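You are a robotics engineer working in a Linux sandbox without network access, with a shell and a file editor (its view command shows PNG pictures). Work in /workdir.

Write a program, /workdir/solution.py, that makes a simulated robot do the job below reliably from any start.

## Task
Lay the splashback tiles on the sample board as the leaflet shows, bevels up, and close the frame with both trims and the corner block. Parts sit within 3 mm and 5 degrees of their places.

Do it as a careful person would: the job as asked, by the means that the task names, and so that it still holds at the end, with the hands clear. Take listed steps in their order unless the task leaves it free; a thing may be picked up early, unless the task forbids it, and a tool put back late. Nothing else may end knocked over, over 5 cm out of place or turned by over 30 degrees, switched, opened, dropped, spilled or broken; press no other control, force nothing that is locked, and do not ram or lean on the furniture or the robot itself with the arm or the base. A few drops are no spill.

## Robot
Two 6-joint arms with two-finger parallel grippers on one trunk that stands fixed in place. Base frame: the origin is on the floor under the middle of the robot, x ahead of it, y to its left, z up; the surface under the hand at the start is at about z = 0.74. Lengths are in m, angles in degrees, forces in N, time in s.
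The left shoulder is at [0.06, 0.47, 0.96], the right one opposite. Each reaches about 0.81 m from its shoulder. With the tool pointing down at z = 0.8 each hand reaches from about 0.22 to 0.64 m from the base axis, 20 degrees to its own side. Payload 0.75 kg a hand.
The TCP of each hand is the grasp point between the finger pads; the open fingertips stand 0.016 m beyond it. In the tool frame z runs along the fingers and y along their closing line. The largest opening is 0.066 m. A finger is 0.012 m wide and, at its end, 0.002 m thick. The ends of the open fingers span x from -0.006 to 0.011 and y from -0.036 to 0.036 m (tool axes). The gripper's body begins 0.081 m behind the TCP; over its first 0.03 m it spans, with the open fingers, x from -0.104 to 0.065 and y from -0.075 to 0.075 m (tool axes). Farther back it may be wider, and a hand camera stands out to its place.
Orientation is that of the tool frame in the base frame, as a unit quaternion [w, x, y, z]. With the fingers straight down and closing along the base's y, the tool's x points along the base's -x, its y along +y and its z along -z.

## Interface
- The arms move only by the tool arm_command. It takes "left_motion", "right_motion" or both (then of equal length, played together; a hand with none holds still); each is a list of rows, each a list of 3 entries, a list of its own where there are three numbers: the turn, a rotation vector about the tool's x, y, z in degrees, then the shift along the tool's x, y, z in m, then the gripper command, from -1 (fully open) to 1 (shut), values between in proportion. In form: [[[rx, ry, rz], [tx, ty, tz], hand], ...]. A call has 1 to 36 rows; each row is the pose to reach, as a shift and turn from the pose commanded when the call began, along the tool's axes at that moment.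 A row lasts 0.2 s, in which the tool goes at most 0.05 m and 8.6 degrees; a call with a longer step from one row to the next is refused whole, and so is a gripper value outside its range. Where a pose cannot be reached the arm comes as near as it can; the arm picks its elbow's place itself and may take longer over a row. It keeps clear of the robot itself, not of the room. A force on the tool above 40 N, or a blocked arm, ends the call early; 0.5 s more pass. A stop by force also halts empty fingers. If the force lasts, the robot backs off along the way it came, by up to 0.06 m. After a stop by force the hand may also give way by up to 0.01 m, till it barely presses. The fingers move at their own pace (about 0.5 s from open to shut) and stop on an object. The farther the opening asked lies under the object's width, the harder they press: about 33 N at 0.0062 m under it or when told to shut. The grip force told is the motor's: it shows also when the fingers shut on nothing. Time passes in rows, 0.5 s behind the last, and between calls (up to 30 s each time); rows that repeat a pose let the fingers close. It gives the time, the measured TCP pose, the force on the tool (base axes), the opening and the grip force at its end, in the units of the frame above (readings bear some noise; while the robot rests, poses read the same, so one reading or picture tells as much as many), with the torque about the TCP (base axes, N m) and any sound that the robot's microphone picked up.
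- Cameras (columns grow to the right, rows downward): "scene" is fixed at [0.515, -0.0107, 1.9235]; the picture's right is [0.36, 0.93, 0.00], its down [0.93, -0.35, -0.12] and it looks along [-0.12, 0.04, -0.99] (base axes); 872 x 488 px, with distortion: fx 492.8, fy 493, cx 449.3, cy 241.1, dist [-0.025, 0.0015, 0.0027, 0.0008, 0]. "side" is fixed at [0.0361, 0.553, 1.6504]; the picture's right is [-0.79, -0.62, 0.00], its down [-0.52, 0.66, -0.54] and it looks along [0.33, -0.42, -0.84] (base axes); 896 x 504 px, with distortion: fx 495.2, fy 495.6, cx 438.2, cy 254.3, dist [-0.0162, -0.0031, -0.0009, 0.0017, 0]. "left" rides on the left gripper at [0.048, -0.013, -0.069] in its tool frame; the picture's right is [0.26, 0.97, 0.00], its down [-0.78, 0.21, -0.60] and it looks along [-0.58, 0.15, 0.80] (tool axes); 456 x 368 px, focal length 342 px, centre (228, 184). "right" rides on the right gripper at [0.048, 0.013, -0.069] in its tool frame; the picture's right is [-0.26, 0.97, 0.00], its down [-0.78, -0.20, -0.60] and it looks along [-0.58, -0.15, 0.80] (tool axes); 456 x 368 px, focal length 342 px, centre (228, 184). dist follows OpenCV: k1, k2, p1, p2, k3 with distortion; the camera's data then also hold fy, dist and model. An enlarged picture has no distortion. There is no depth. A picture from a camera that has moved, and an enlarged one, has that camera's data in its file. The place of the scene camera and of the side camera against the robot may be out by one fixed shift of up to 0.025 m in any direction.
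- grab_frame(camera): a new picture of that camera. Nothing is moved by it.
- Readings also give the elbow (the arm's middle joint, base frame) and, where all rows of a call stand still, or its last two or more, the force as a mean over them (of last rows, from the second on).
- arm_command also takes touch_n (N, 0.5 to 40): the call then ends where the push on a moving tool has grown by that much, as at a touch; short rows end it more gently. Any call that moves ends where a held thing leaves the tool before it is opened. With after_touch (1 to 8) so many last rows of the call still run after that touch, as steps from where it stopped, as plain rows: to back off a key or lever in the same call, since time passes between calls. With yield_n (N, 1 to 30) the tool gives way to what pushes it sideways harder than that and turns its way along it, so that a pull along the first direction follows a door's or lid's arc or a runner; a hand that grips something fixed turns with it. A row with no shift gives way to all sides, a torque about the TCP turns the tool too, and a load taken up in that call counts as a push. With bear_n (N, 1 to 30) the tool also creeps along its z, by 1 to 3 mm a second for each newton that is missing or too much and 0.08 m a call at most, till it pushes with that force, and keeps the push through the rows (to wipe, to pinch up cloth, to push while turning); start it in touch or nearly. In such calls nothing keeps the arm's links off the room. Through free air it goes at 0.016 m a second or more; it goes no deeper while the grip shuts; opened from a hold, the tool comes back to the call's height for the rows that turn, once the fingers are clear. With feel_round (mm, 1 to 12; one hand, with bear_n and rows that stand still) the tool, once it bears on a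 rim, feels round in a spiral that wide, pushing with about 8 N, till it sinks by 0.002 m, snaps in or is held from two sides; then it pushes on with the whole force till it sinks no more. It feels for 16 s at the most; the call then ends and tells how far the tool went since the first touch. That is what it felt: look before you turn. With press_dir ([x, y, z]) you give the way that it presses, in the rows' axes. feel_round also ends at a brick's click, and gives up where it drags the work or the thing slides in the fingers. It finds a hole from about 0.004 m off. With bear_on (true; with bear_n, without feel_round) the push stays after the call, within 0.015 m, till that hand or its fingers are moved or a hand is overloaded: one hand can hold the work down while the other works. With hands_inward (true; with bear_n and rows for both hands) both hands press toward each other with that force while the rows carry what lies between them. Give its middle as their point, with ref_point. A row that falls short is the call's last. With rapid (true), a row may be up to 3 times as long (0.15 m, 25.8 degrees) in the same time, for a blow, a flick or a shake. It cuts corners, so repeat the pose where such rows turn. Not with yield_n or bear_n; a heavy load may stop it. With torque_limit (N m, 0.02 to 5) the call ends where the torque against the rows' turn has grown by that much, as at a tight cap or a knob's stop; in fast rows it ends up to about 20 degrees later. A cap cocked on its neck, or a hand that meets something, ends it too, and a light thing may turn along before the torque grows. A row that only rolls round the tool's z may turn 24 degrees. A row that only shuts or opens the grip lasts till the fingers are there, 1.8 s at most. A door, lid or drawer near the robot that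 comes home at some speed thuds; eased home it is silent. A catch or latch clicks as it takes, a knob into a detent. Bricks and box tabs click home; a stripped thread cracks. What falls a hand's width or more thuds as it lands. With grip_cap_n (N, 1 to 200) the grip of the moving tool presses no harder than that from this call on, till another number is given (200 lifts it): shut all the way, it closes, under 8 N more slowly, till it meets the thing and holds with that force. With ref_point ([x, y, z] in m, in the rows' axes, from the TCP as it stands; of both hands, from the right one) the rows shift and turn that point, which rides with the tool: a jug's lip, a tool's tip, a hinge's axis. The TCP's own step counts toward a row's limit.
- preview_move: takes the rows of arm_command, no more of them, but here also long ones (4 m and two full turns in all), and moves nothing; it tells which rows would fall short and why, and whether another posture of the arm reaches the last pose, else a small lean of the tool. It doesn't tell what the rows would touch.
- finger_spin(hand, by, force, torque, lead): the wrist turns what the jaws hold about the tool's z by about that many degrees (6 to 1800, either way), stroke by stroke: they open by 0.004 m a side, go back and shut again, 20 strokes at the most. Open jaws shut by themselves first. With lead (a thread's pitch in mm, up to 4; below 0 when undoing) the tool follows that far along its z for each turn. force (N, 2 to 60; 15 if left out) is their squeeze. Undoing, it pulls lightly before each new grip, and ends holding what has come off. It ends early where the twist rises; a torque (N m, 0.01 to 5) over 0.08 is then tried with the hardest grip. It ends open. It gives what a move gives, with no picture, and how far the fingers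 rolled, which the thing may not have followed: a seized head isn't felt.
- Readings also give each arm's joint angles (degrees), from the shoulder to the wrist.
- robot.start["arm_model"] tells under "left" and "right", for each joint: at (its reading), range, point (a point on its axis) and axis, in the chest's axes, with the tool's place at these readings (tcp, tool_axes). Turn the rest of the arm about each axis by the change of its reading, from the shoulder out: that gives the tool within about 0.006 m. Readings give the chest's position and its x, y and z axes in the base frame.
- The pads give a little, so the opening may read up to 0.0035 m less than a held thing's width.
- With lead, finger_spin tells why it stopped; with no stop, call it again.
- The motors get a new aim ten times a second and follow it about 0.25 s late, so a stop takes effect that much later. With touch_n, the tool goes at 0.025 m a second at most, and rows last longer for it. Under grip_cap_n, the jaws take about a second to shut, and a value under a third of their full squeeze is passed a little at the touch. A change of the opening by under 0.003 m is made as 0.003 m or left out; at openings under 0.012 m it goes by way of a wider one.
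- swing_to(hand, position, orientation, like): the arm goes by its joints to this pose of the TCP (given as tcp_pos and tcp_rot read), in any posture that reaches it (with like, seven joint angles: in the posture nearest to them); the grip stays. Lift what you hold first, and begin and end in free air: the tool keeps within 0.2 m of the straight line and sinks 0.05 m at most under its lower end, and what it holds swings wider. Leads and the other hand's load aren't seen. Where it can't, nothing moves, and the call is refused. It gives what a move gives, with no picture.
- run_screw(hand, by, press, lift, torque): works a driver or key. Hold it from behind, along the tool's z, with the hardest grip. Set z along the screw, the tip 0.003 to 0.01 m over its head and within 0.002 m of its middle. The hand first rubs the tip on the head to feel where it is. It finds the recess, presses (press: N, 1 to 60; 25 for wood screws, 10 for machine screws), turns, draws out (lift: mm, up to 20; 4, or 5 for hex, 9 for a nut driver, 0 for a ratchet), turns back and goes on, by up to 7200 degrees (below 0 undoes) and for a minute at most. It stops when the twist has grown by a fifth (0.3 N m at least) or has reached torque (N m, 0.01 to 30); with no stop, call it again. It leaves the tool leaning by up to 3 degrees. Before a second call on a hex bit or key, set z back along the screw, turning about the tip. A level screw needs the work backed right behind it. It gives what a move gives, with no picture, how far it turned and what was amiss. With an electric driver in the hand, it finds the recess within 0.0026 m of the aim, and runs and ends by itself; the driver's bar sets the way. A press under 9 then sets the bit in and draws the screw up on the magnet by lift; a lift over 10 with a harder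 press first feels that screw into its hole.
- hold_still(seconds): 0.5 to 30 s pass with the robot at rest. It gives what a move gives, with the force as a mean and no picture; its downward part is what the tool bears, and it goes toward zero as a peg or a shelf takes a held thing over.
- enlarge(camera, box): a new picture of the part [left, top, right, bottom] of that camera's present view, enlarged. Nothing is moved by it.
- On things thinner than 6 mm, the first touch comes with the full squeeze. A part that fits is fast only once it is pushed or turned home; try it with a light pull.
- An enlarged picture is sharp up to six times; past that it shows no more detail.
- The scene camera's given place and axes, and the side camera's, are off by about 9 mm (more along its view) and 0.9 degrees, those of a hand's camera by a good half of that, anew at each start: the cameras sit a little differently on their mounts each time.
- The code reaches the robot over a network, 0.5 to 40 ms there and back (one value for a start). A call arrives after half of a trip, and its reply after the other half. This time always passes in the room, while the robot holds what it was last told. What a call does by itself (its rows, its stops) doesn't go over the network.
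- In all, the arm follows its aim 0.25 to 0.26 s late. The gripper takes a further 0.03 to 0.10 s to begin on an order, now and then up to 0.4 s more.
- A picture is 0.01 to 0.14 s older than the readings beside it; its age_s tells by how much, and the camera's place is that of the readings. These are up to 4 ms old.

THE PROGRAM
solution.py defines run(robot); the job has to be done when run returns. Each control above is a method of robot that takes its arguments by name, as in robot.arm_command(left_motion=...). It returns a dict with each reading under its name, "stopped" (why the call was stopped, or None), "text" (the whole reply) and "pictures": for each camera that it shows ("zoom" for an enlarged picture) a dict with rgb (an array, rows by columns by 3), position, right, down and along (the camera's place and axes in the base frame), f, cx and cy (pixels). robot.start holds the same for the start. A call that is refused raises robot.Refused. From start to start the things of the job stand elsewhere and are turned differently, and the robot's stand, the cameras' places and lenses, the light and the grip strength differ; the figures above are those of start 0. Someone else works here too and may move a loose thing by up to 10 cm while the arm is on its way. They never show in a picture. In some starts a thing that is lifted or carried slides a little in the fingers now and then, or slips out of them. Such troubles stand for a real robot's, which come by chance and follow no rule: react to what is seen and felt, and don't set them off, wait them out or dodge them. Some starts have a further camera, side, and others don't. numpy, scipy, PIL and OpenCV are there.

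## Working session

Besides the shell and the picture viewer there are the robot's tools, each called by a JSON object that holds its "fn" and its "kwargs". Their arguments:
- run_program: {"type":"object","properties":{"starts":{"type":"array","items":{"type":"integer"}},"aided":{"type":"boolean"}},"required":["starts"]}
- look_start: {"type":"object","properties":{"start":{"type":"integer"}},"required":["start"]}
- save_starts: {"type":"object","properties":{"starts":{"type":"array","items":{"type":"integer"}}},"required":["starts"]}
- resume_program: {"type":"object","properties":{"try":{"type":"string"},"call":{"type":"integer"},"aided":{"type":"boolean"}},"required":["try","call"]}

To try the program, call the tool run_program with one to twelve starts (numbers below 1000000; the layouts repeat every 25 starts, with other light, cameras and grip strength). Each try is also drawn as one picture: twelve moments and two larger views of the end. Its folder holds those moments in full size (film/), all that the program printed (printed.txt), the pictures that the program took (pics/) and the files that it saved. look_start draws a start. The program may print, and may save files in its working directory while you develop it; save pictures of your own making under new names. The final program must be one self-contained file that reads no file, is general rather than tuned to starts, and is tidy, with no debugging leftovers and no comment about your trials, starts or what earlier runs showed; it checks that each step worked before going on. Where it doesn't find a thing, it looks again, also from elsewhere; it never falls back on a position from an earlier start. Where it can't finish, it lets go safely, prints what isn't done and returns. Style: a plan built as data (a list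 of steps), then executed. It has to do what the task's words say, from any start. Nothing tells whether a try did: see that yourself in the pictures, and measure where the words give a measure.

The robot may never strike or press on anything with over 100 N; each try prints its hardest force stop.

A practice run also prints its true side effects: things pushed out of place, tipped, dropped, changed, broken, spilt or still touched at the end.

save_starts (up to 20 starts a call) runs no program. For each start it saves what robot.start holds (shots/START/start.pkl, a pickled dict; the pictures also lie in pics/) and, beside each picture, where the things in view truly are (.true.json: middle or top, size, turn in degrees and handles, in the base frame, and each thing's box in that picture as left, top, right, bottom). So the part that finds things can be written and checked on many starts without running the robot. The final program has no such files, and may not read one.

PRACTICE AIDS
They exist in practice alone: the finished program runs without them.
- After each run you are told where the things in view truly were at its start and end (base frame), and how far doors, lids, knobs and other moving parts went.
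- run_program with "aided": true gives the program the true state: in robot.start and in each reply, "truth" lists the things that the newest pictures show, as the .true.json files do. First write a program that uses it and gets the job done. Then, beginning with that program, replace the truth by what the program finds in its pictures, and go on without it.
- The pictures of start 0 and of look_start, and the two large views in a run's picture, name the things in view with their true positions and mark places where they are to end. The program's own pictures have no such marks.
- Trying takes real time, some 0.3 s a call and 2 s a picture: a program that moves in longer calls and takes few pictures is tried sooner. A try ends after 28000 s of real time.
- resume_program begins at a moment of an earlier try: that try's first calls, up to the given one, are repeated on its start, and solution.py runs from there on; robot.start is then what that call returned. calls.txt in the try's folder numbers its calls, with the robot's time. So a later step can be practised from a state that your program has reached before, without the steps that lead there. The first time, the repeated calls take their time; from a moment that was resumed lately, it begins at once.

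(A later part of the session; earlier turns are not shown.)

View /workdir/runs/015_start0/film.png

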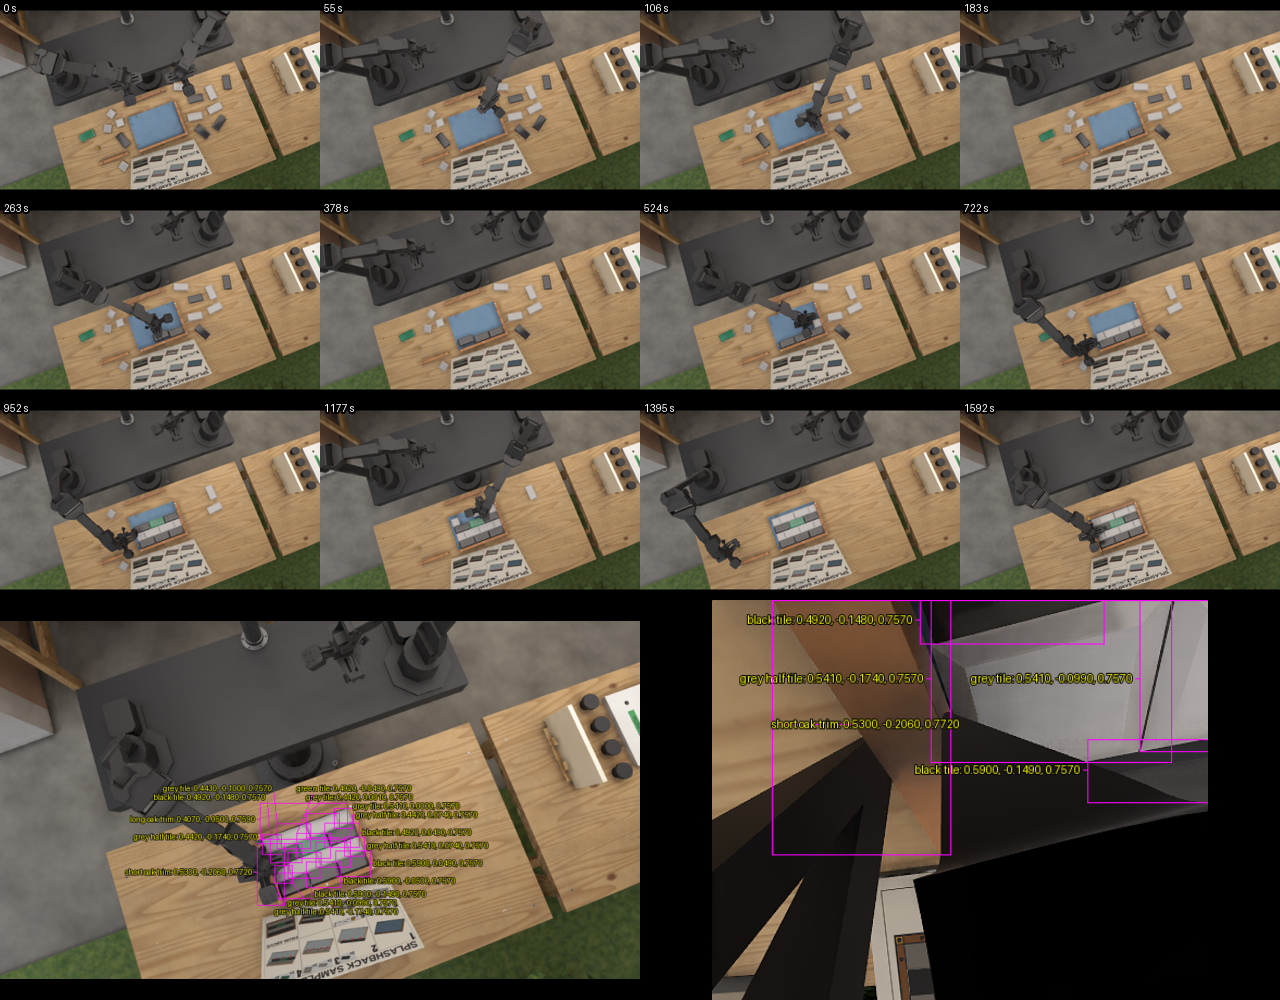

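```bash
cd /workdir && cat tr.sh; bash tr.sh 015 'DO|CARRY|PUSH|BEAR|survey|PRINT|trouble|TEXT' | cut -c1-230 | head -150
```

```text
# tr.sh RUN [pattern] : filtered trace
grep -v "joints allow a turn about the tool's z of: \[[-0-9., ]*\]\"\]$" runs/$1*/trace.txt | grep -E "${2:-.}" | sed -E 's/ +/ /g; s/\[ /[/g; s/refuted $//; s/tool moved/tm/; s/ fits 1//' 
 0.0 0 DO ('prepare', [])
 3.2 11 survey: pics to #8; 17 parts, missing []; laid: 
 70.7 41 DO ('lay', ['the black tile in row 1, place 1'])
 70.7 41 CARRY left black tile [646.6 323.5 740. ] cost 2.3 tilt 37 off 0 spots 38
 94.4 56 survey: pics to #21; 17 parts, missing []; laid: 
 94.4 56 PUSH left black tile shift [25.6 6.1 0. ] tilt 25 cost 0.3 expect slot[-10.8 -2.3 -0. ] max 10.8
 114.9 69 survey: pics to #23; 17 parts, missing []; laid: 
 114.9 69 CARRY left black tile [479.2 11.8 751.6] cost 2.2 tilt 37 off 0 spots 38
 142.1 87 survey: pics to #26; 17 parts, missing []; laid: 
 142.1 87 PUSH left black tile shift [26.6 0.5 0. ] tilt 25 cost 0.3 expect slot[-10.8 -2.3 -0. ] max 10.8
 162.5 100 survey: pics to #28; 17 parts, missing []; laid: 0:-9.9,-3.4/-1.5
 162.5 100 PUSH left black tile shift [15.5 3. 0. ] tilt 25 cost 0.4 expect slot[1.2 0.7 -0. ] max 1.2
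 183.7 114 survey: pics to #30; 17 parts, missing []; laid: 0:0.6,-1.3/0.0
 183.7 114 PUSH right black tile shift [0.7 6. 0. ] tilt 33 cost 0.6 expect slot[1.2 0.7 -0. ] max 1.2
 202.2 125 survey: pics to #32; 17 parts, missing []; laid: 0:0.6,0.2/-0.0
 202.2 125 DO ('lay', ['the black tile in row 1, place 2'])
 202.2 125 CARRY right black tile [525.8 -301.2 740. ] cost 3.0 tilt 12 off 0 spots 46
 228.8 141 survey: pics to #35; 17 parts, missing []; laid: 0:0.5,0.4/-0.0
 228.8 141 PUSH right black tile shift [39. 1.3 0. ] tilt 25 cost 0.3 expect slot[-40.3 -2.3 -0. ] max 40.3
 249.8 155 survey: pics to #37; 17 parts, missing []; laid: 0:0.5,0.4/-0.0
 249.8 155 PUSH right black tile shift [31.8 0.9 0. ] tilt 25 cost 0.3 expect slot[-10.8 -2.5 -0. ] max 10.8
 269.5 167 survey: pics to #39; 17 parts, missing []; laid: 0:0.6,0.9/0.0 1:-10.9,-2.2/2.0
 269.5 167 PUSH right black tile shift [16.2 3.7 0. ] tilt 25 cost 0.3 expect slot[1.2 0.7 -0. ] max 1.2
 290.1 181 survey: pics to #41; 17 parts, missing []; laid: 0:0.6,1.0/-0.0 1:0.5,-1.0/-0.0
 290.1 181 PUSH right black tile shift [0.8 5.7 0. ] tilt 25 cost 0.2 expect slot[1.2 0.7 -0. ] max 1.2
 309.8 194 survey: pics to #43; 17 parts, missing []; laid: 0:0.6,0.2/0.0 1:0.5,-0.3/-0.0
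 309.8 194 DO ('lay', ['the black tile in row 1, place 3'])
 309.8 194 CARRY left black tile [442.3 238.2 740. ] cost 1.6 tilt 22 off 0 spots 1
 335.8 209 survey: pics to #46; 17 parts, missing []; laid: 0:0.5,0.7/-0.1 1:0.5,-0.4/0.0
 335.8 209 CARRY right black tile [450.9 -27.1 751.6] cost 1.2 tilt 12 off 0 spots 31
 347.0 216 !! trouble in put the black tile cannot be set down as it is held
 347.0 216 !! trouble in carry the black tile cannot be set down as it is held
 347.0 216 PRINT Trouble: the black tile cannot be set down as it is held.
 349.5 218 PRINT While letting go: the black tile cannot be set down as it is held.
 355.5 229 survey: pics to #56; 17 parts, missing []; laid: 0:0.5,0.6/0.1 1:0.6,-0.3/0.0
 355.5 229 CARRY right black tile [450. -28.7 751.6] cost 1.1 tilt 12 off 0 spots 31
 378.7 243 survey: pics to #59; 17 parts, missing []; laid: 0:0.6,-0.2/0.0 1:0.6,-0.3/-0.1 2:-15.8,-2.5/0.2
 378.7 243 PUSH right black tile shift [21. 3. 0.] tilt 25 cost 0.3 expect slot[1.2 0.7 -0. ] max 1.2
 398.1 256 survey: pics to #61; 17 parts, missing []; laid: 0:0.6,-0.5/-0.0 1:0.6,-0.4/-0.0 2:0.6,-2.1/-0.0
 398.1 256 PUSH right black tile shift [0.8 6.8 0. ] tilt 25 cost 0.8 expect slot[1.2 0.7 -0. ] max 1.2
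 417.1 268 survey: pics to #63; 17 parts, missing []; laid: 0:0.6,0.1/-0.0 1:0.6,-0.6/-0.0 2:0.4,-0.4/-0.2
 417.1 268 PUSH right black tile shift [0.7 5.4 0. ] tilt 25 cost 0.7 expect slot[0.9 0.7 -0. ] max 0.9
 435.4 280 survey: pics to #65; 17 parts, missing []; laid: 0:0.6,-0.5/-0.0 1:0.6,-0.4/-0.0 2:0.4,0.0/-0.2
 435.4 280 DO ('check', ['the black tile in row 1, place 1'])
 435.4 289 survey: pics to #74; 17 parts, missing []; laid: 0:0.5,0.4/0.1 1:0.6,-0.4/-0.0 2:0.5,0.1/-0.2
 435.4 289 DO ('lay', ['the half tile in row 2, place 1'])
 435.4 289 CARRY right half tile [412.7 -284.1 740. ] cost 3.4 tilt 43 off 0 spots 36
 472.5 305 survey: pics to #77; 17 parts, missing []; laid: 0:0.6,-0.5/-0.1 1:0.6,-0.4/-0.0 2:0.4,0.1/-0.2
 472.5 305 PUSH left half tile shift [36.6 -0.1 0. ] tilt 25 cost 0.3 expect slot[-10.8 -2.2 -0. ] max 10.8
 492.0 317 survey: pics to #79; 17 parts, missing []; laid: 0:0.6,-0.5/-0.0 1:0.6,-0.4/-0.0 2:0.4,0.0/-0.2 3:-9.5,-1.3/0.7
 492.0 317 PUSH left half tile shift [14.7 2.1 0. ] tilt 25 cost 0.2 expect slot[1.2 0.7 -0. ] max 1.2
 511.5 330 survey: pics to #81; 17 parts, missing []; laid: 0:0.6,-0.5/0.1 1:0.6,-0.4/-0.0 2:0.4,0.0/-0.2 3:0.9,-0.8/0.4
 511.5 330 PUSH right half tile shift [0.2 5.6 0. ] tilt 33 cost 0.6 expect slot[1.2 0.7 -0. ] max 1.2
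 532.0 343 survey: pics to #83; 17 parts, missing []; laid: 0:0.5,-0.5/0.0 1:0.6,-0.4/-0.0 2:0.4,0.1/-0.2 3:0.8,0.5/-0.5
 532.0 343 DO ('lay', ['the grey tile in row 2, place 2'])
 532.0 343 CARRY left grey tile [550.5 190.3 740. ] cost 1.7 tilt 37 off 0 spots 46
 557.0 357 survey: pics to #86; 17 parts, missing []; laid: 0:0.4,-0.5/0.1 1:0.5,-0.4/-0.0 2:0.3,0.0/-0.2 3:0.7,0.1/-0.2 4:-13.5,-3.9/-0.4
 557.0 357 PUSH right grey tile shift [18.8 4. 0. ] tilt 25 cost 0.3 expect slot[1.2 0.7 -0. ] max 1.2
 578.1 371 survey: pics to #88; 17 parts, missing []; laid: 0:0.4,-0.5/0.0 1:0.4,-0.4/0.0 2:0.3,0.0/-0.2 3:0.7,0.0/-0.4 4:0.9,-3.6/-0.0
 578.1 371 PUSH right grey tile shift [0.4 8.3 0. ] tilt 25 cost 0.2 expect slot[1.2 0.7 -0. ] max 1.2
 600.9 387 survey: pics to #90; 17 parts, missing []; laid: 0:0.4,-0.4/0.0 1:0.4,-0.4/0.1 2:0.3,0.0/-0.2 3:0.7,1.0/-0.5 4:0.9,0.4/-0.0
 600.9 387 DO ('lay', ['the grey tile in row 2, place 3'])
 600.9 387 CARRY right grey tile [334.5 176.8 740. ] cost 1.7 tilt 37 off 0 spots 46
 629.6 404 survey: pics to #93; 17 parts, missing []; laid: 0:0.4,-0.4/-0.0 1:0.4,-0.4/0.0 2:0.3,0.0/-0.2 3:0.7,0.5/-0.5 4:0.9,0.3/-0.0 5:-14.7,-4.3/-0.2
 629.6 404 PUSH right grey tile shift [20. 4.5 0. ] tilt 25 cost 0.2 expect slot[1.2 0.7 -0. ] max 1.2
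 650.0 418 survey: pics to #95; 17 parts, missing []; laid: 0:0.4,-0.5/0.0 1:0.4,-0.4/-0.0 2:0.3,0.0/-0.1 3:0.7,1.0/-0.6 4:0.9,0.4/-0.0 5:0.7,-4.6/-0.3
 650.0 418 PUSH right grey tile shift [0.9 9.3 0. ] tilt 25 cost 0.2 expect slot[1.2 0.7 -0. ] max 1.2
 668.7 430 survey: pics to #97; 17 parts, missing []; laid: 0:0.4,-0.5/0.0 1:0.3,-0.4/-0.1 2:0.3,0.1/-0.0 3:0.7,0.9/-0.6 4:0.9,-0.3/-0.0 5:0.5,0.1/0.3
 668.7 430 DO ('lay', ['the half tile in row 2, place 4'])
 668.7 430 CARRY right half tile [419. -370.9 740. ] cost 0.8 tilt 0 off 0 spots 43
 696.7 446 survey: pics to #100; 17 parts, missing []; laid: 0:0.4,-0.4/-0.0 1:0.3,-0.4/-0.2 2:0.3,0.0/-0.0 3:0.7,0.9/-0.7 4:0.9,-0.3/-0.0 5:0.5,0.2/0.3 6:-10.9,-2.9/0.2
 696.7 446 PUSH right half tile shift [16.1 3.4 0. ] tilt 25 cost 0.3 expect slot[1.2 0.7 -0. ] max 1.2
 715.1 459 survey: pics to #102; 17 parts, missing []; laid: 0:0.4,-0.5/0.0 1:0.3,-0.4/-0.2 2:0.3,0.1/0.1 3:0.7,1.1/-0.6 4:0.9,-0.3/-0.0 5:0.5,0.1/0.3 6:0.9,-2.0/-0.0
 715.1 459 PUSH right half tile shift [0.4 6.7 0. ] tilt 25 cost 0.2 expect slot[1.2 0.7 -0. ] max 1.2
 735.1 473 survey: pics to #104; 17 parts, missing []; laid: 0:0.4,-0.5/0.1 1:0.3,-0.4/-0.2 2:0.3,0.1/0.1 3:0.7,0.1/-0.4 4:0.9,-0.3/-0.0 5:0.5,0.1/0.3 6:0.8,-0.1/0.2
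 735.1 473 DO ('check', ['the half tile in row 2, place 1'])
 735.1 482 survey: pics to #113; 17 parts, missing []; laid: 0:0.5,0.8/-0.0 1:0.4,-0.4/-0.2 2:0.5,0.1/0.1 3:0.8,0.1/-0.3 4:1.0,-0.1/0.0 5:0.6,0.5/0.3 6:0.9,-0.2/0.2
 735.1 482 DO ('lay', ['the black tile in row 3, place 1'])
 735.1 482 CARRY left black tile [415. 478.8 740. ] cost 1.1 tilt 12 off 0 spots 30
 768.6 497 survey: pics to #116; 17 parts, missing []; laid: 0:0.5,0.3/0.0 1:0.4,-0.4/-0.2 2:0.4,0.2/0.1 3:0.8,0.1/-0.3 4:1.0,-0.3/-0.0 5:0.6,0.5/0.3 6:0.9,-0.1/0.2 7:-12.4,-0.9/-0.0
 768.6 497 PUSH left black tile shift [17.6 1.4 0. ] tilt 25 cost 0.2 expect slot[1.2 0.7 -0. ] max 1.2
 787.8 510 survey: pics to #118; 17 parts, missing []; laid: 0:0.5,-0.5/-0.0 1:0.4,-0.3/-0.2 2:0.4,0.2/0.1 3:0.9,0.2/-0.0 4:1.0,-0.4/0.0 5:0.6,0.4/0.3 6:0.9,-0.1/0.2 7:1.4,0.1/0.1
 787.8 510 DO ('lay', ['the green tile in row 3, place 2'])
 787.8 510 CARRY right green tile [413.4 -510.2 740. ] cost 1.0 tilt 12 off 0 spots 42
 816.6 526 survey: pics to #121; 17 parts, missing []; laid: 0:0.4,-0.4/-0.0 1:0.3,-0.4/-0.2 2:0.3,0.1/0.1 3:0.8,0.5/-0.1 4:0.9,-0.3/0.0 5:0.5,0.4/0.3 6:0.8,-0.1/0.2 7:1.3,-0.3/0.1 8:-11.9,-2.6/-0.1
 816.6 526 PUSH right green tile shift [17.1 3. 0. ] tilt 25 cost 0.2 expect slot[1.2 0.7 -0. ] max 1.2
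 837.0 540 survey: pics to #123; 17 parts, missing []; laid: 0:0.5,-0.3/-0.1 1:0.4,-0.4/-0.0 2:0.4,0.1/-0.0 3:0.9,0.1/0.2 4:0.9,-0.3/0.0 5:0.9,0.4/-0.0 6:0.8,-0.1/0.2 7:1.3,-1.1/0.1 8:1.4,-1.3/-0.0
 837.0 540 PUSH right green tile shift [-0.1 6. 0. ] tilt 25 cost 0.2 expect slot[1.2 0.7 -0. ] max 1.2
 856.6 553 survey: pics to #125; 17 parts, missing []; laid: 0:0.4,0.4/-0.1 1:0.4,-0.4/-0.0 2:0.4,0.1/-0.0 3:0.9,0.0/-0.0 4:0.9,-0.3/0.0 5:0.9,0.5/-0.0 6:0.8,-0.1/0.2 7:1.2,0.7/0.2 8:1.3,0.5/0.2
 856.6 553 DO ('lay', ['the black tile in row 3, place 3'])
 856.6 553 CARRY left black tile [659. 196.4 740. ] cost 2.1 tilt 43 off 0 spots 1
 887.5 571 survey: pics to #128; 17 parts, missing []; laid: 0:0.6,-0.5/0.0 1:0.5,-0.3/0.0 2:0.5,0.2/-0.0 3:1.0,0.2/-0.0 4:1.1,-0.3/0.0 5:1.0,0.2/0.0 6:0.9,-0.1/0.2 7:1.3,0.7/0.2 8:1.4,0.6/0.2
 887.5 571 CARRY right black tile [445.4 -141.7 751.6] cost 0.7 tilt 0 off 0 spots 30
 909.4 585 survey: pics to #131; 17 parts, missing []; laid: 0:0.5,0.6/-0.1 1:0.4,-0.4/-0.0 2:0.4,0.1/-0.0 3:0.9,0.1/0.2 4:0.9,-0.3/0.0 5:0.9,0.4/-0.0 6:0.8,-0.2/0.2 7:1.2,0.7/0.2 8:1.3,0.5/0.2 9:-11.5,-3.6/0.4
 909.4 585 PUSH right black tile shift [16.8 4.2 0. ] tilt 25 cost 0.3 expect slot[1.2 0.7 -0. ] max 1.2
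 927.7 598 survey: pics to #133; 17 parts, missing []; laid: 0:0.5,-0.4/-0.1 1:0.4,-0.4/-0.0 2:0.4,0.1/-0.0 3:0.8,0.1/-0.2 4:0.9,-0.4/0.0 5:0.9,0.1/-0.0 6:0.8,-0.2/0.3 7:1.2,0.7/0.2 8:1.2,0.5/0.2 9:1.2,-2.7/-0.1
 927.7 598 PUSH right black tile shift [0.2 7.4 0. ] tilt 25 cost 0.2 expect slot[1.2 0.7 -0. ] max 1.2
 947.1 611 survey: pics to #135; 17 parts, missing []; laid: 0:0.4,-0.4/-0.0 1:0.4,-0.4/-0.0 2:0.4,0.1/0.0 3:0.9,0.1/-0.1 4:0.9,-0.3/0.0 5:0.9,0.4/-0.0 6:0.9,-0.1/0.1 7:1.2,0.6/0.2 8:1.2,0.5/0.2 9:1.3,-0.7/0.2
 947.1 611 PUSH right black tile shift [-0.2 5.8 0. ] tilt 25 cost 0.2 expect slot[1.2 0.7 -0. ] max 1.2
 964.6 622 survey: pics to #137; 17 parts, missing []; laid: 0:0.5,0.5/-0.0 1:0.4,-0.4/-0.0 2:0.4,0.1/-0.0 3:0.8,0.5/-0.2 4:0.9,-0.4/0.0 5:0.9,0.1/-0.0 6:0.9,-0.1/0.1 7:1.2,0.7/0.2 8:1.2,0.6/0.1 9:1.3,1.0/0.2
 964.6 622 DO ('check', ['the black tile in row 3, place 1'])
 964.6 631 survey: pics to #146; 17 parts, missing []; laid: 0:0.5,0.8/0.0 1:0.5,-0.4/-0.0 2:0.6,0.1/0.0 3:0.9,0.6/-0.3 4:1.0,-0.1/0.0 5:1.0,0.6/-0.0 6:1.0,-0.1/0.0 7:1.3,0.8/0.2 8:1.3,0.6/0.1 9:1.3,1.0/0.2
 964.6 631 DO ('lay', ['the half tile in row 4, place 1'])
 964.6 631 CARRY right half tile [337.1 -317.7 740. ] cost 1.9 tilt 35 off 0 spots 12
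 993.6 645 survey: pics to #149; 17 parts, missing []; laid: 0:0.5,-0.1/0.0 1:0.5,-0.3/-0.0 2:0.4,0.2/-0.0 3:0.9,0.1/-0.1 4:1.0,-0.3/0.0 5:1.0,0.4/-0.0 6:0.9,-0.0/0.0 7:1.3,0.7/0.2 8:1.3,0.7/0.2 9:1.4,1.1/0.2 10:-2.0,-18.6/0.4
 993.6 645 PUSH right half tile shift [3.3 23.3 0. ] tilt 25 cost 0.3 expect slot[1.2 0.7 -0. ] max 1.2
1014.7 659 survey: pics to #151; 17 parts, missing []; laid: 0:0.5,-0.3/-0.1 1:0.5,-0.4/-0.0 2:0.4,0.1/-0.0 3:0.9,0.1/-0.2 4:1.0,-0.4/0.0 5:1.0,0.0/-0.0 6:0.9,-0.1/0.0 7:1.4,0.7/-0.0 8:1.3,0.6/0.1 9:1.3,1.0/0.2 10:-1.3,-0.1/0.7
1014.7 659 PUSH right half tile shift [6.5 1. 0. ] tilt 25 cost 0.4 expect slot[1.2 0.7 -0. ] max 1.2
1033.9 671 survey: pics to #153; 17 parts, missing []; laid: 0:0.5,0.3/-0.1 1:0.5,-0.4/-0.0 2:0.4,0.1/0.0 3:0.9,0.1/-0.1 4:1.0,-0.4/0.1 5:1.0,-0.2/-0.0 6:0.9,-0.1/0.0 7:1.3,0.7/0.3 8:1.3,0.6/0.1 9:1.3,1.0/0.2 10:1.2,-0.0/1.3
1033.9 671 PUSH right half tile shift [-0.6 5.5 0. ] tilt 25 cost 0.3 expect slot[1.2 0.7 -0. ] max 1.2
1045.4 679 !! trouble in push the fingers do not get down beside the half tile
1045.4 679 PRINT Trouble: the fingers do not get down beside the half tile.
1054.8 693 survey: pics to #163; 17 parts, missing []; laid: 0:0.5,0.7/0.0 1:0.5,-0.4/-0.0 2:0.6,0.1/-0.0 3:0.9,0.4/-0.2 4:1.0,-0.1/0.1 5:1.0,0.7/-0.0 6:1.0,-0.1/0.0 7:1.3,0.8/0.3 8:1.3,0.6/0.1 9:1.3,1.1/0.2 10:1.2,0.1/1.4
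1054.8 693 PUSH right half tile shift [-0.6 5. 0. ] tilt 25 cost 0.3 expect slot[1.2 0.7 -0. ] max 1.2
1075.8 706 survey: pics to #165; 17 parts, missing []; laid: 0:0.5,-0.6/-0.0 1:0.5,-0.4/-0.0 2:0.4,0.1/-0.0 3:0.9,0.1/0.0 4:1.0,0.7/0.0 5:1.0,-0.2/-0.0 6:0.9,-0.1/0.0 7:1.3,0.6/0.3 8:1.3,0.6/0.1 9:1.3,1.0/0.2 10:1.2,-0.1/1.3
1075.8 706 PUSH right half tile shift [-0.6 5.5 0. ] tilt 25 cost 0.3 expect slot[1.2 0.7 -0. ] max 1.2
1095.7 719 survey: pics to #167; 17 parts, missing []; laid: 0:0.5,-0.5/-0.0 1:0.5,-0.4/-0.0 2:0.4,0.1/0.0 3:0.9,-0.0/-0.1 4:1.0,0.6/0.1 5:1.0,-0.1/-0.0 6:0.9,-0.1/0.0 7:1.3,0.7/0.2 8:1.3,0.6/0.1 9:1.3,1.0/0.2 10:1.4,1.0/-0.2
1095.7 719 DO ('lay', ['the half tile in row 4, place 4'])
1095.7 719 CARRY right half tile [678.2 -352.1 740. ] cost 1.0 tilt 22 off 0 spots 12
1124.6 736 survey: pics to #170; 17 parts, missing []; laid: 0:0.4,-0.5/-0.0 1:0.4,-0.4/-0.0 2:0.4,0.1/-0.0 3:0.9,0.6/-0.2 4:0.9,-0.1/0.0 5:0.9,-0.2/-0.0 6:0.9,-0.1/0.0 7:1.2,0.7/0.2 8:1.2,0.6/0.1 9:1.3,1.0/0.2 10:1.4,0.9/-0.0 13:
1124.6 736 PUSH right half tile shift [2.2 -11.9 0. ] tilt 25 cost 0.2 expect slot[1.2 -3. -0. ] max 3.0
1145.6 750 survey: pics to #172; 17 parts, missing []; laid: 0:0.5,-0.4/-0.0 1:0.4,-0.4/-0.0 2:0.4,0.1/0.0 3:0.9,0.5/-0.2 4:0.9,-0.3/0.0 5:0.9,-0.0/-0.0 6:0.9,-0.1/0.1 7:1.2,0.7/0.2 8:1.2,0.6/0.1 9:1.4,1.1/0.5 10:1.3,1.0/-0.2 13:-
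1145.6 750 PUSH right half tile shift [5.6 1. 0. ] tilt 33 cost 0.6 expect slot[1.2 -3.1 -0. ] max 3.1
1161.5 760 survey: pics to #174; 17 parts, missing []; laid: 0:0.4,-0.5/0.0 1:0.4,-0.4/-0.0 2:0.4,0.1/0.0 3:0.9,0.5/-0.3 4:0.9,-0.3/0.0 5:0.9,-0.1/-0.0 6:0.9,-0.1/0.1 7:1.2,0.7/0.2 8:1.2,0.6/0.1 9:1.2,1.0/-0.0 10:1.3,0.9/-0.1 13:1
1161.5 760 DO ('lay', ['the grey tile in row 4, place 2'])
1161.5 760 CARRY left grey tile [546.5 332.7 740. ] cost 0.8 tilt 12 off 0 spots 28
1186.7 774 survey: pics to #177; 17 parts, missing []; laid: 0:0.5,-0.4/-0.1 1:0.4,-0.4/-0.0 2:0.4,0.2/-0.0 3:0.9,0.5/-0.2 4:0.9,-0.3/0.0 5:0.9,0.3/-0.0 6:0.9,-0.1/0.1 7:1.2,0.7/0.2 8:1.2,0.6/0.1 9:1.2,1.0/-0.1 10:1.4,1.1/-0.3 11:
1186.7 774 PUSH right grey tile shift [16.6 3.3 0. ] tilt 25 cost 0.2 expect slot[1.2 0.7 -0. ] max 1.2
1197.7 781 !! trouble in push the fingers do not get down beside the grey tile
1197.7 781 PRINT Trouble: the fingers do not get down beside the grey tile.
1206.8 795 survey: pics to #187; 17 parts, missing []; laid: 0:0.5,0.3/0.0 1:0.5,-0.4/-0.0 2:0.6,0.1/-0.0 3:0.9,0.5/-0.2 4:1.0,-0.2/0.1 5:1.0,0.5/-0.0 6:1.0,-0.1/0.0 7:1.3,0.7/0.3 8:1.3,0.6/0.1 9:1.3,1.1/0.1 10:1.4,0.8/-0.1 11:-11
1206.8 795 PUSH right grey tile shift [16.6 3.2 0. ] tilt 25 cost 0.2 expect slot[1.2 0.7 -0. ] max 1.2
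1227.0 808 survey: pics to #189; 17 parts, missing []; laid: 0:0.5,-0.4/-0.1 1:0.4,-0.4/-0.0 2:0.4,0.2/-0.0 3:0.8,0.5/-0.2 4:0.9,-0.3/0.0 5:0.9,0.4/-0.1 6:0.9,-0.0/0.0 7:1.2,0.7/0.3 8:1.4,0.6/0.0 9:1.1,1.0/-0.1 10:1.3,1.0/-0.1 11:
1227.0 808 PUSH right grey tile shift [-0.6 7.2 0. ] tilt 25 cost 0.3 expect slot[1.2 0.7 -0. ] max 1.2
1246.3 821 survey: pics to #191; 17 parts, missing []; laid: 0:0.4,-0.5/-0.0 1:0.4,-0.4/-0.0 2:0.4,0.1/0.0 3:0.8,0.1/-0.1 4:0.9,-0.4/0.0 5:0.9,0.2/-0.1 6:0.9,-0.0/0.0 7:1.1,0.7/-0.0 8:1.3,0.6/0.3 9:1.2,1.0/-0.1 10:1.3,1.1/-0.2 11:
1246.3 821 DO ('lay', ['the grey tile in row 4, place 3'])
1246.3 821 CARRY left grey tile [440.4 350.8 740. ] cost 2.2 tilt 35 off 0 spots 12
1276.5 836 survey: pics to #194; 17 parts, missing []; laid: 0:0.5,-0.5/0.0 1:0.5,-0.3/-0.0 2:0.4,0.2/0.0 3:0.9,0.1/0.0 4:1.0,-0.3/0.0 5:1.0,0.3/-0.0 6:0.9,-0.0/0.0 7:1.1,0.8/-0.1 8:1.3,0.6/0.3 9:1.2,1.0/-0.1 10:1.4,1.0/-0.1 11:1.
1276.5 836 PUSH right grey tile shift [17.3 0.9 0. ] tilt 25 cost 0.2 expect slot[1.2 0.7 -0. ] max 1.2
1295.5 849 survey: pics to #196; 17 parts, missing []; laid: 0:0.4,-0.5/0.0 1:0.4,-0.4/-0.0 2:0.4,0.1/0.0 3:0.8,0.4/-0.2 4:0.9,-0.4/0.0 5:0.9,0.4/-0.1 6:0.9,-0.1/0.1 7:1.1,0.7/-0.0 8:1.3,0.6/0.3 9:1.1,1.0/-0.1 10:1.3,1.1/-0.2 11:1
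1295.5 849 DO ('check', ['the black tile in row 1, place 1'])
1295.5 858 survey: pics to #205; 17 parts, missing []; laid: 0:0.5,0.4/0.0 1:0.5,-0.4/-0.0 2:0.6,0.1/0.0 3:0.9,0.4/-0.2 4:1.0,-0.2/0.0 5:1.0,0.5/-0.0 6:1.0,-0.1/0.0 7:1.1,0.7/0.0 8:1.3,0.6/0.2 9:1.2,1.0/0.0 10:1.4,0.8/0.1 11:1.1,0
1295.5 858 PUSH right half tile shift [-0.1 8.6 0. ] tilt 25 cost 1.5 expect slot[1.2 0.7 -0. ] max 1.2
1338.2 869 survey: pics to #207; 17 parts, missing []; laid: 0:0.5,0.6/-0.1 1:0.4,-0.4/-0.0 2:0.4,0.1/0.0 3:0.8,0.4/-0.1 4:0.9,-0.3/0.0 5:0.9,0.4/-0.1 6:0.9,-0.1/0.1 7:1.1,0.7/-0.0 8:1.3,0.6/0.3 9:1.1,1.0/-0.0 10:1.3,1.0/-0.2 11:1
1338.2 869 PUSH right half tile shift [0.6 5.4 0. ] tilt 25 cost 0.5 expect slot[1.2 0.7 -0. ] max 1.2
1357.3 882 survey: pics to #209; 17 parts, missing []; laid: 0:0.4,-0.1/0.0 1:0.4,-0.4/0.0 2:0.4,0.1/0.0 3:0.8,0.1/-0.1 4:0.9,-0.4/0.0 5:0.9,-0.1/-0.1 6:0.9,-0.1/0.0 7:1.1,0.7/-0.0 8:1.3,0.6/0.2 9:1.1,1.0/-0.0 10:1.3,1.0/-0.1 11:1
1357.3 882 PUSH right half tile shift [0.5 5.7 0. ] tilt 25 cost 0.5 expect slot[1.2 0.7 -0. ] max 1.2
1374.1 892 survey: pics to #211; 17 parts, missing []; laid: 0:0.5,0.6/-0.1 1:0.4,-0.4/0.0 2:0.4,0.1/-0.0 3:0.8,0.3/-0.1 4:0.9,-0.4/0.0 5:0.9,-0.0/-0.0 6:0.9,-0.1/0.1 7:1.1,0.7/-0.0 8:1.3,0.6/0.3 9:1.1,1.0/-0.0 10:1.3,1.0/-0.2 11:
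1374.1 901 survey: pics to #220; 17 parts, missing []; laid: 0:0.5,0.7/0.0 1:0.6,-0.4/0.0 2:0.6,0.1/-0.0 3:0.9,0.1/-0.1 4:1.0,-0.1/0.0 5:1.0,0.7/-0.0 6:1.0,-0.1/0.0 7:1.1,0.8/0.0 8:1.3,0.6/0.2 9:1.2,1.0/0.1 10:1.4,1.0/-0.0 11:1.1,
1374.1 901 DO ('pin', ['the corner block on the corner pin'])
```

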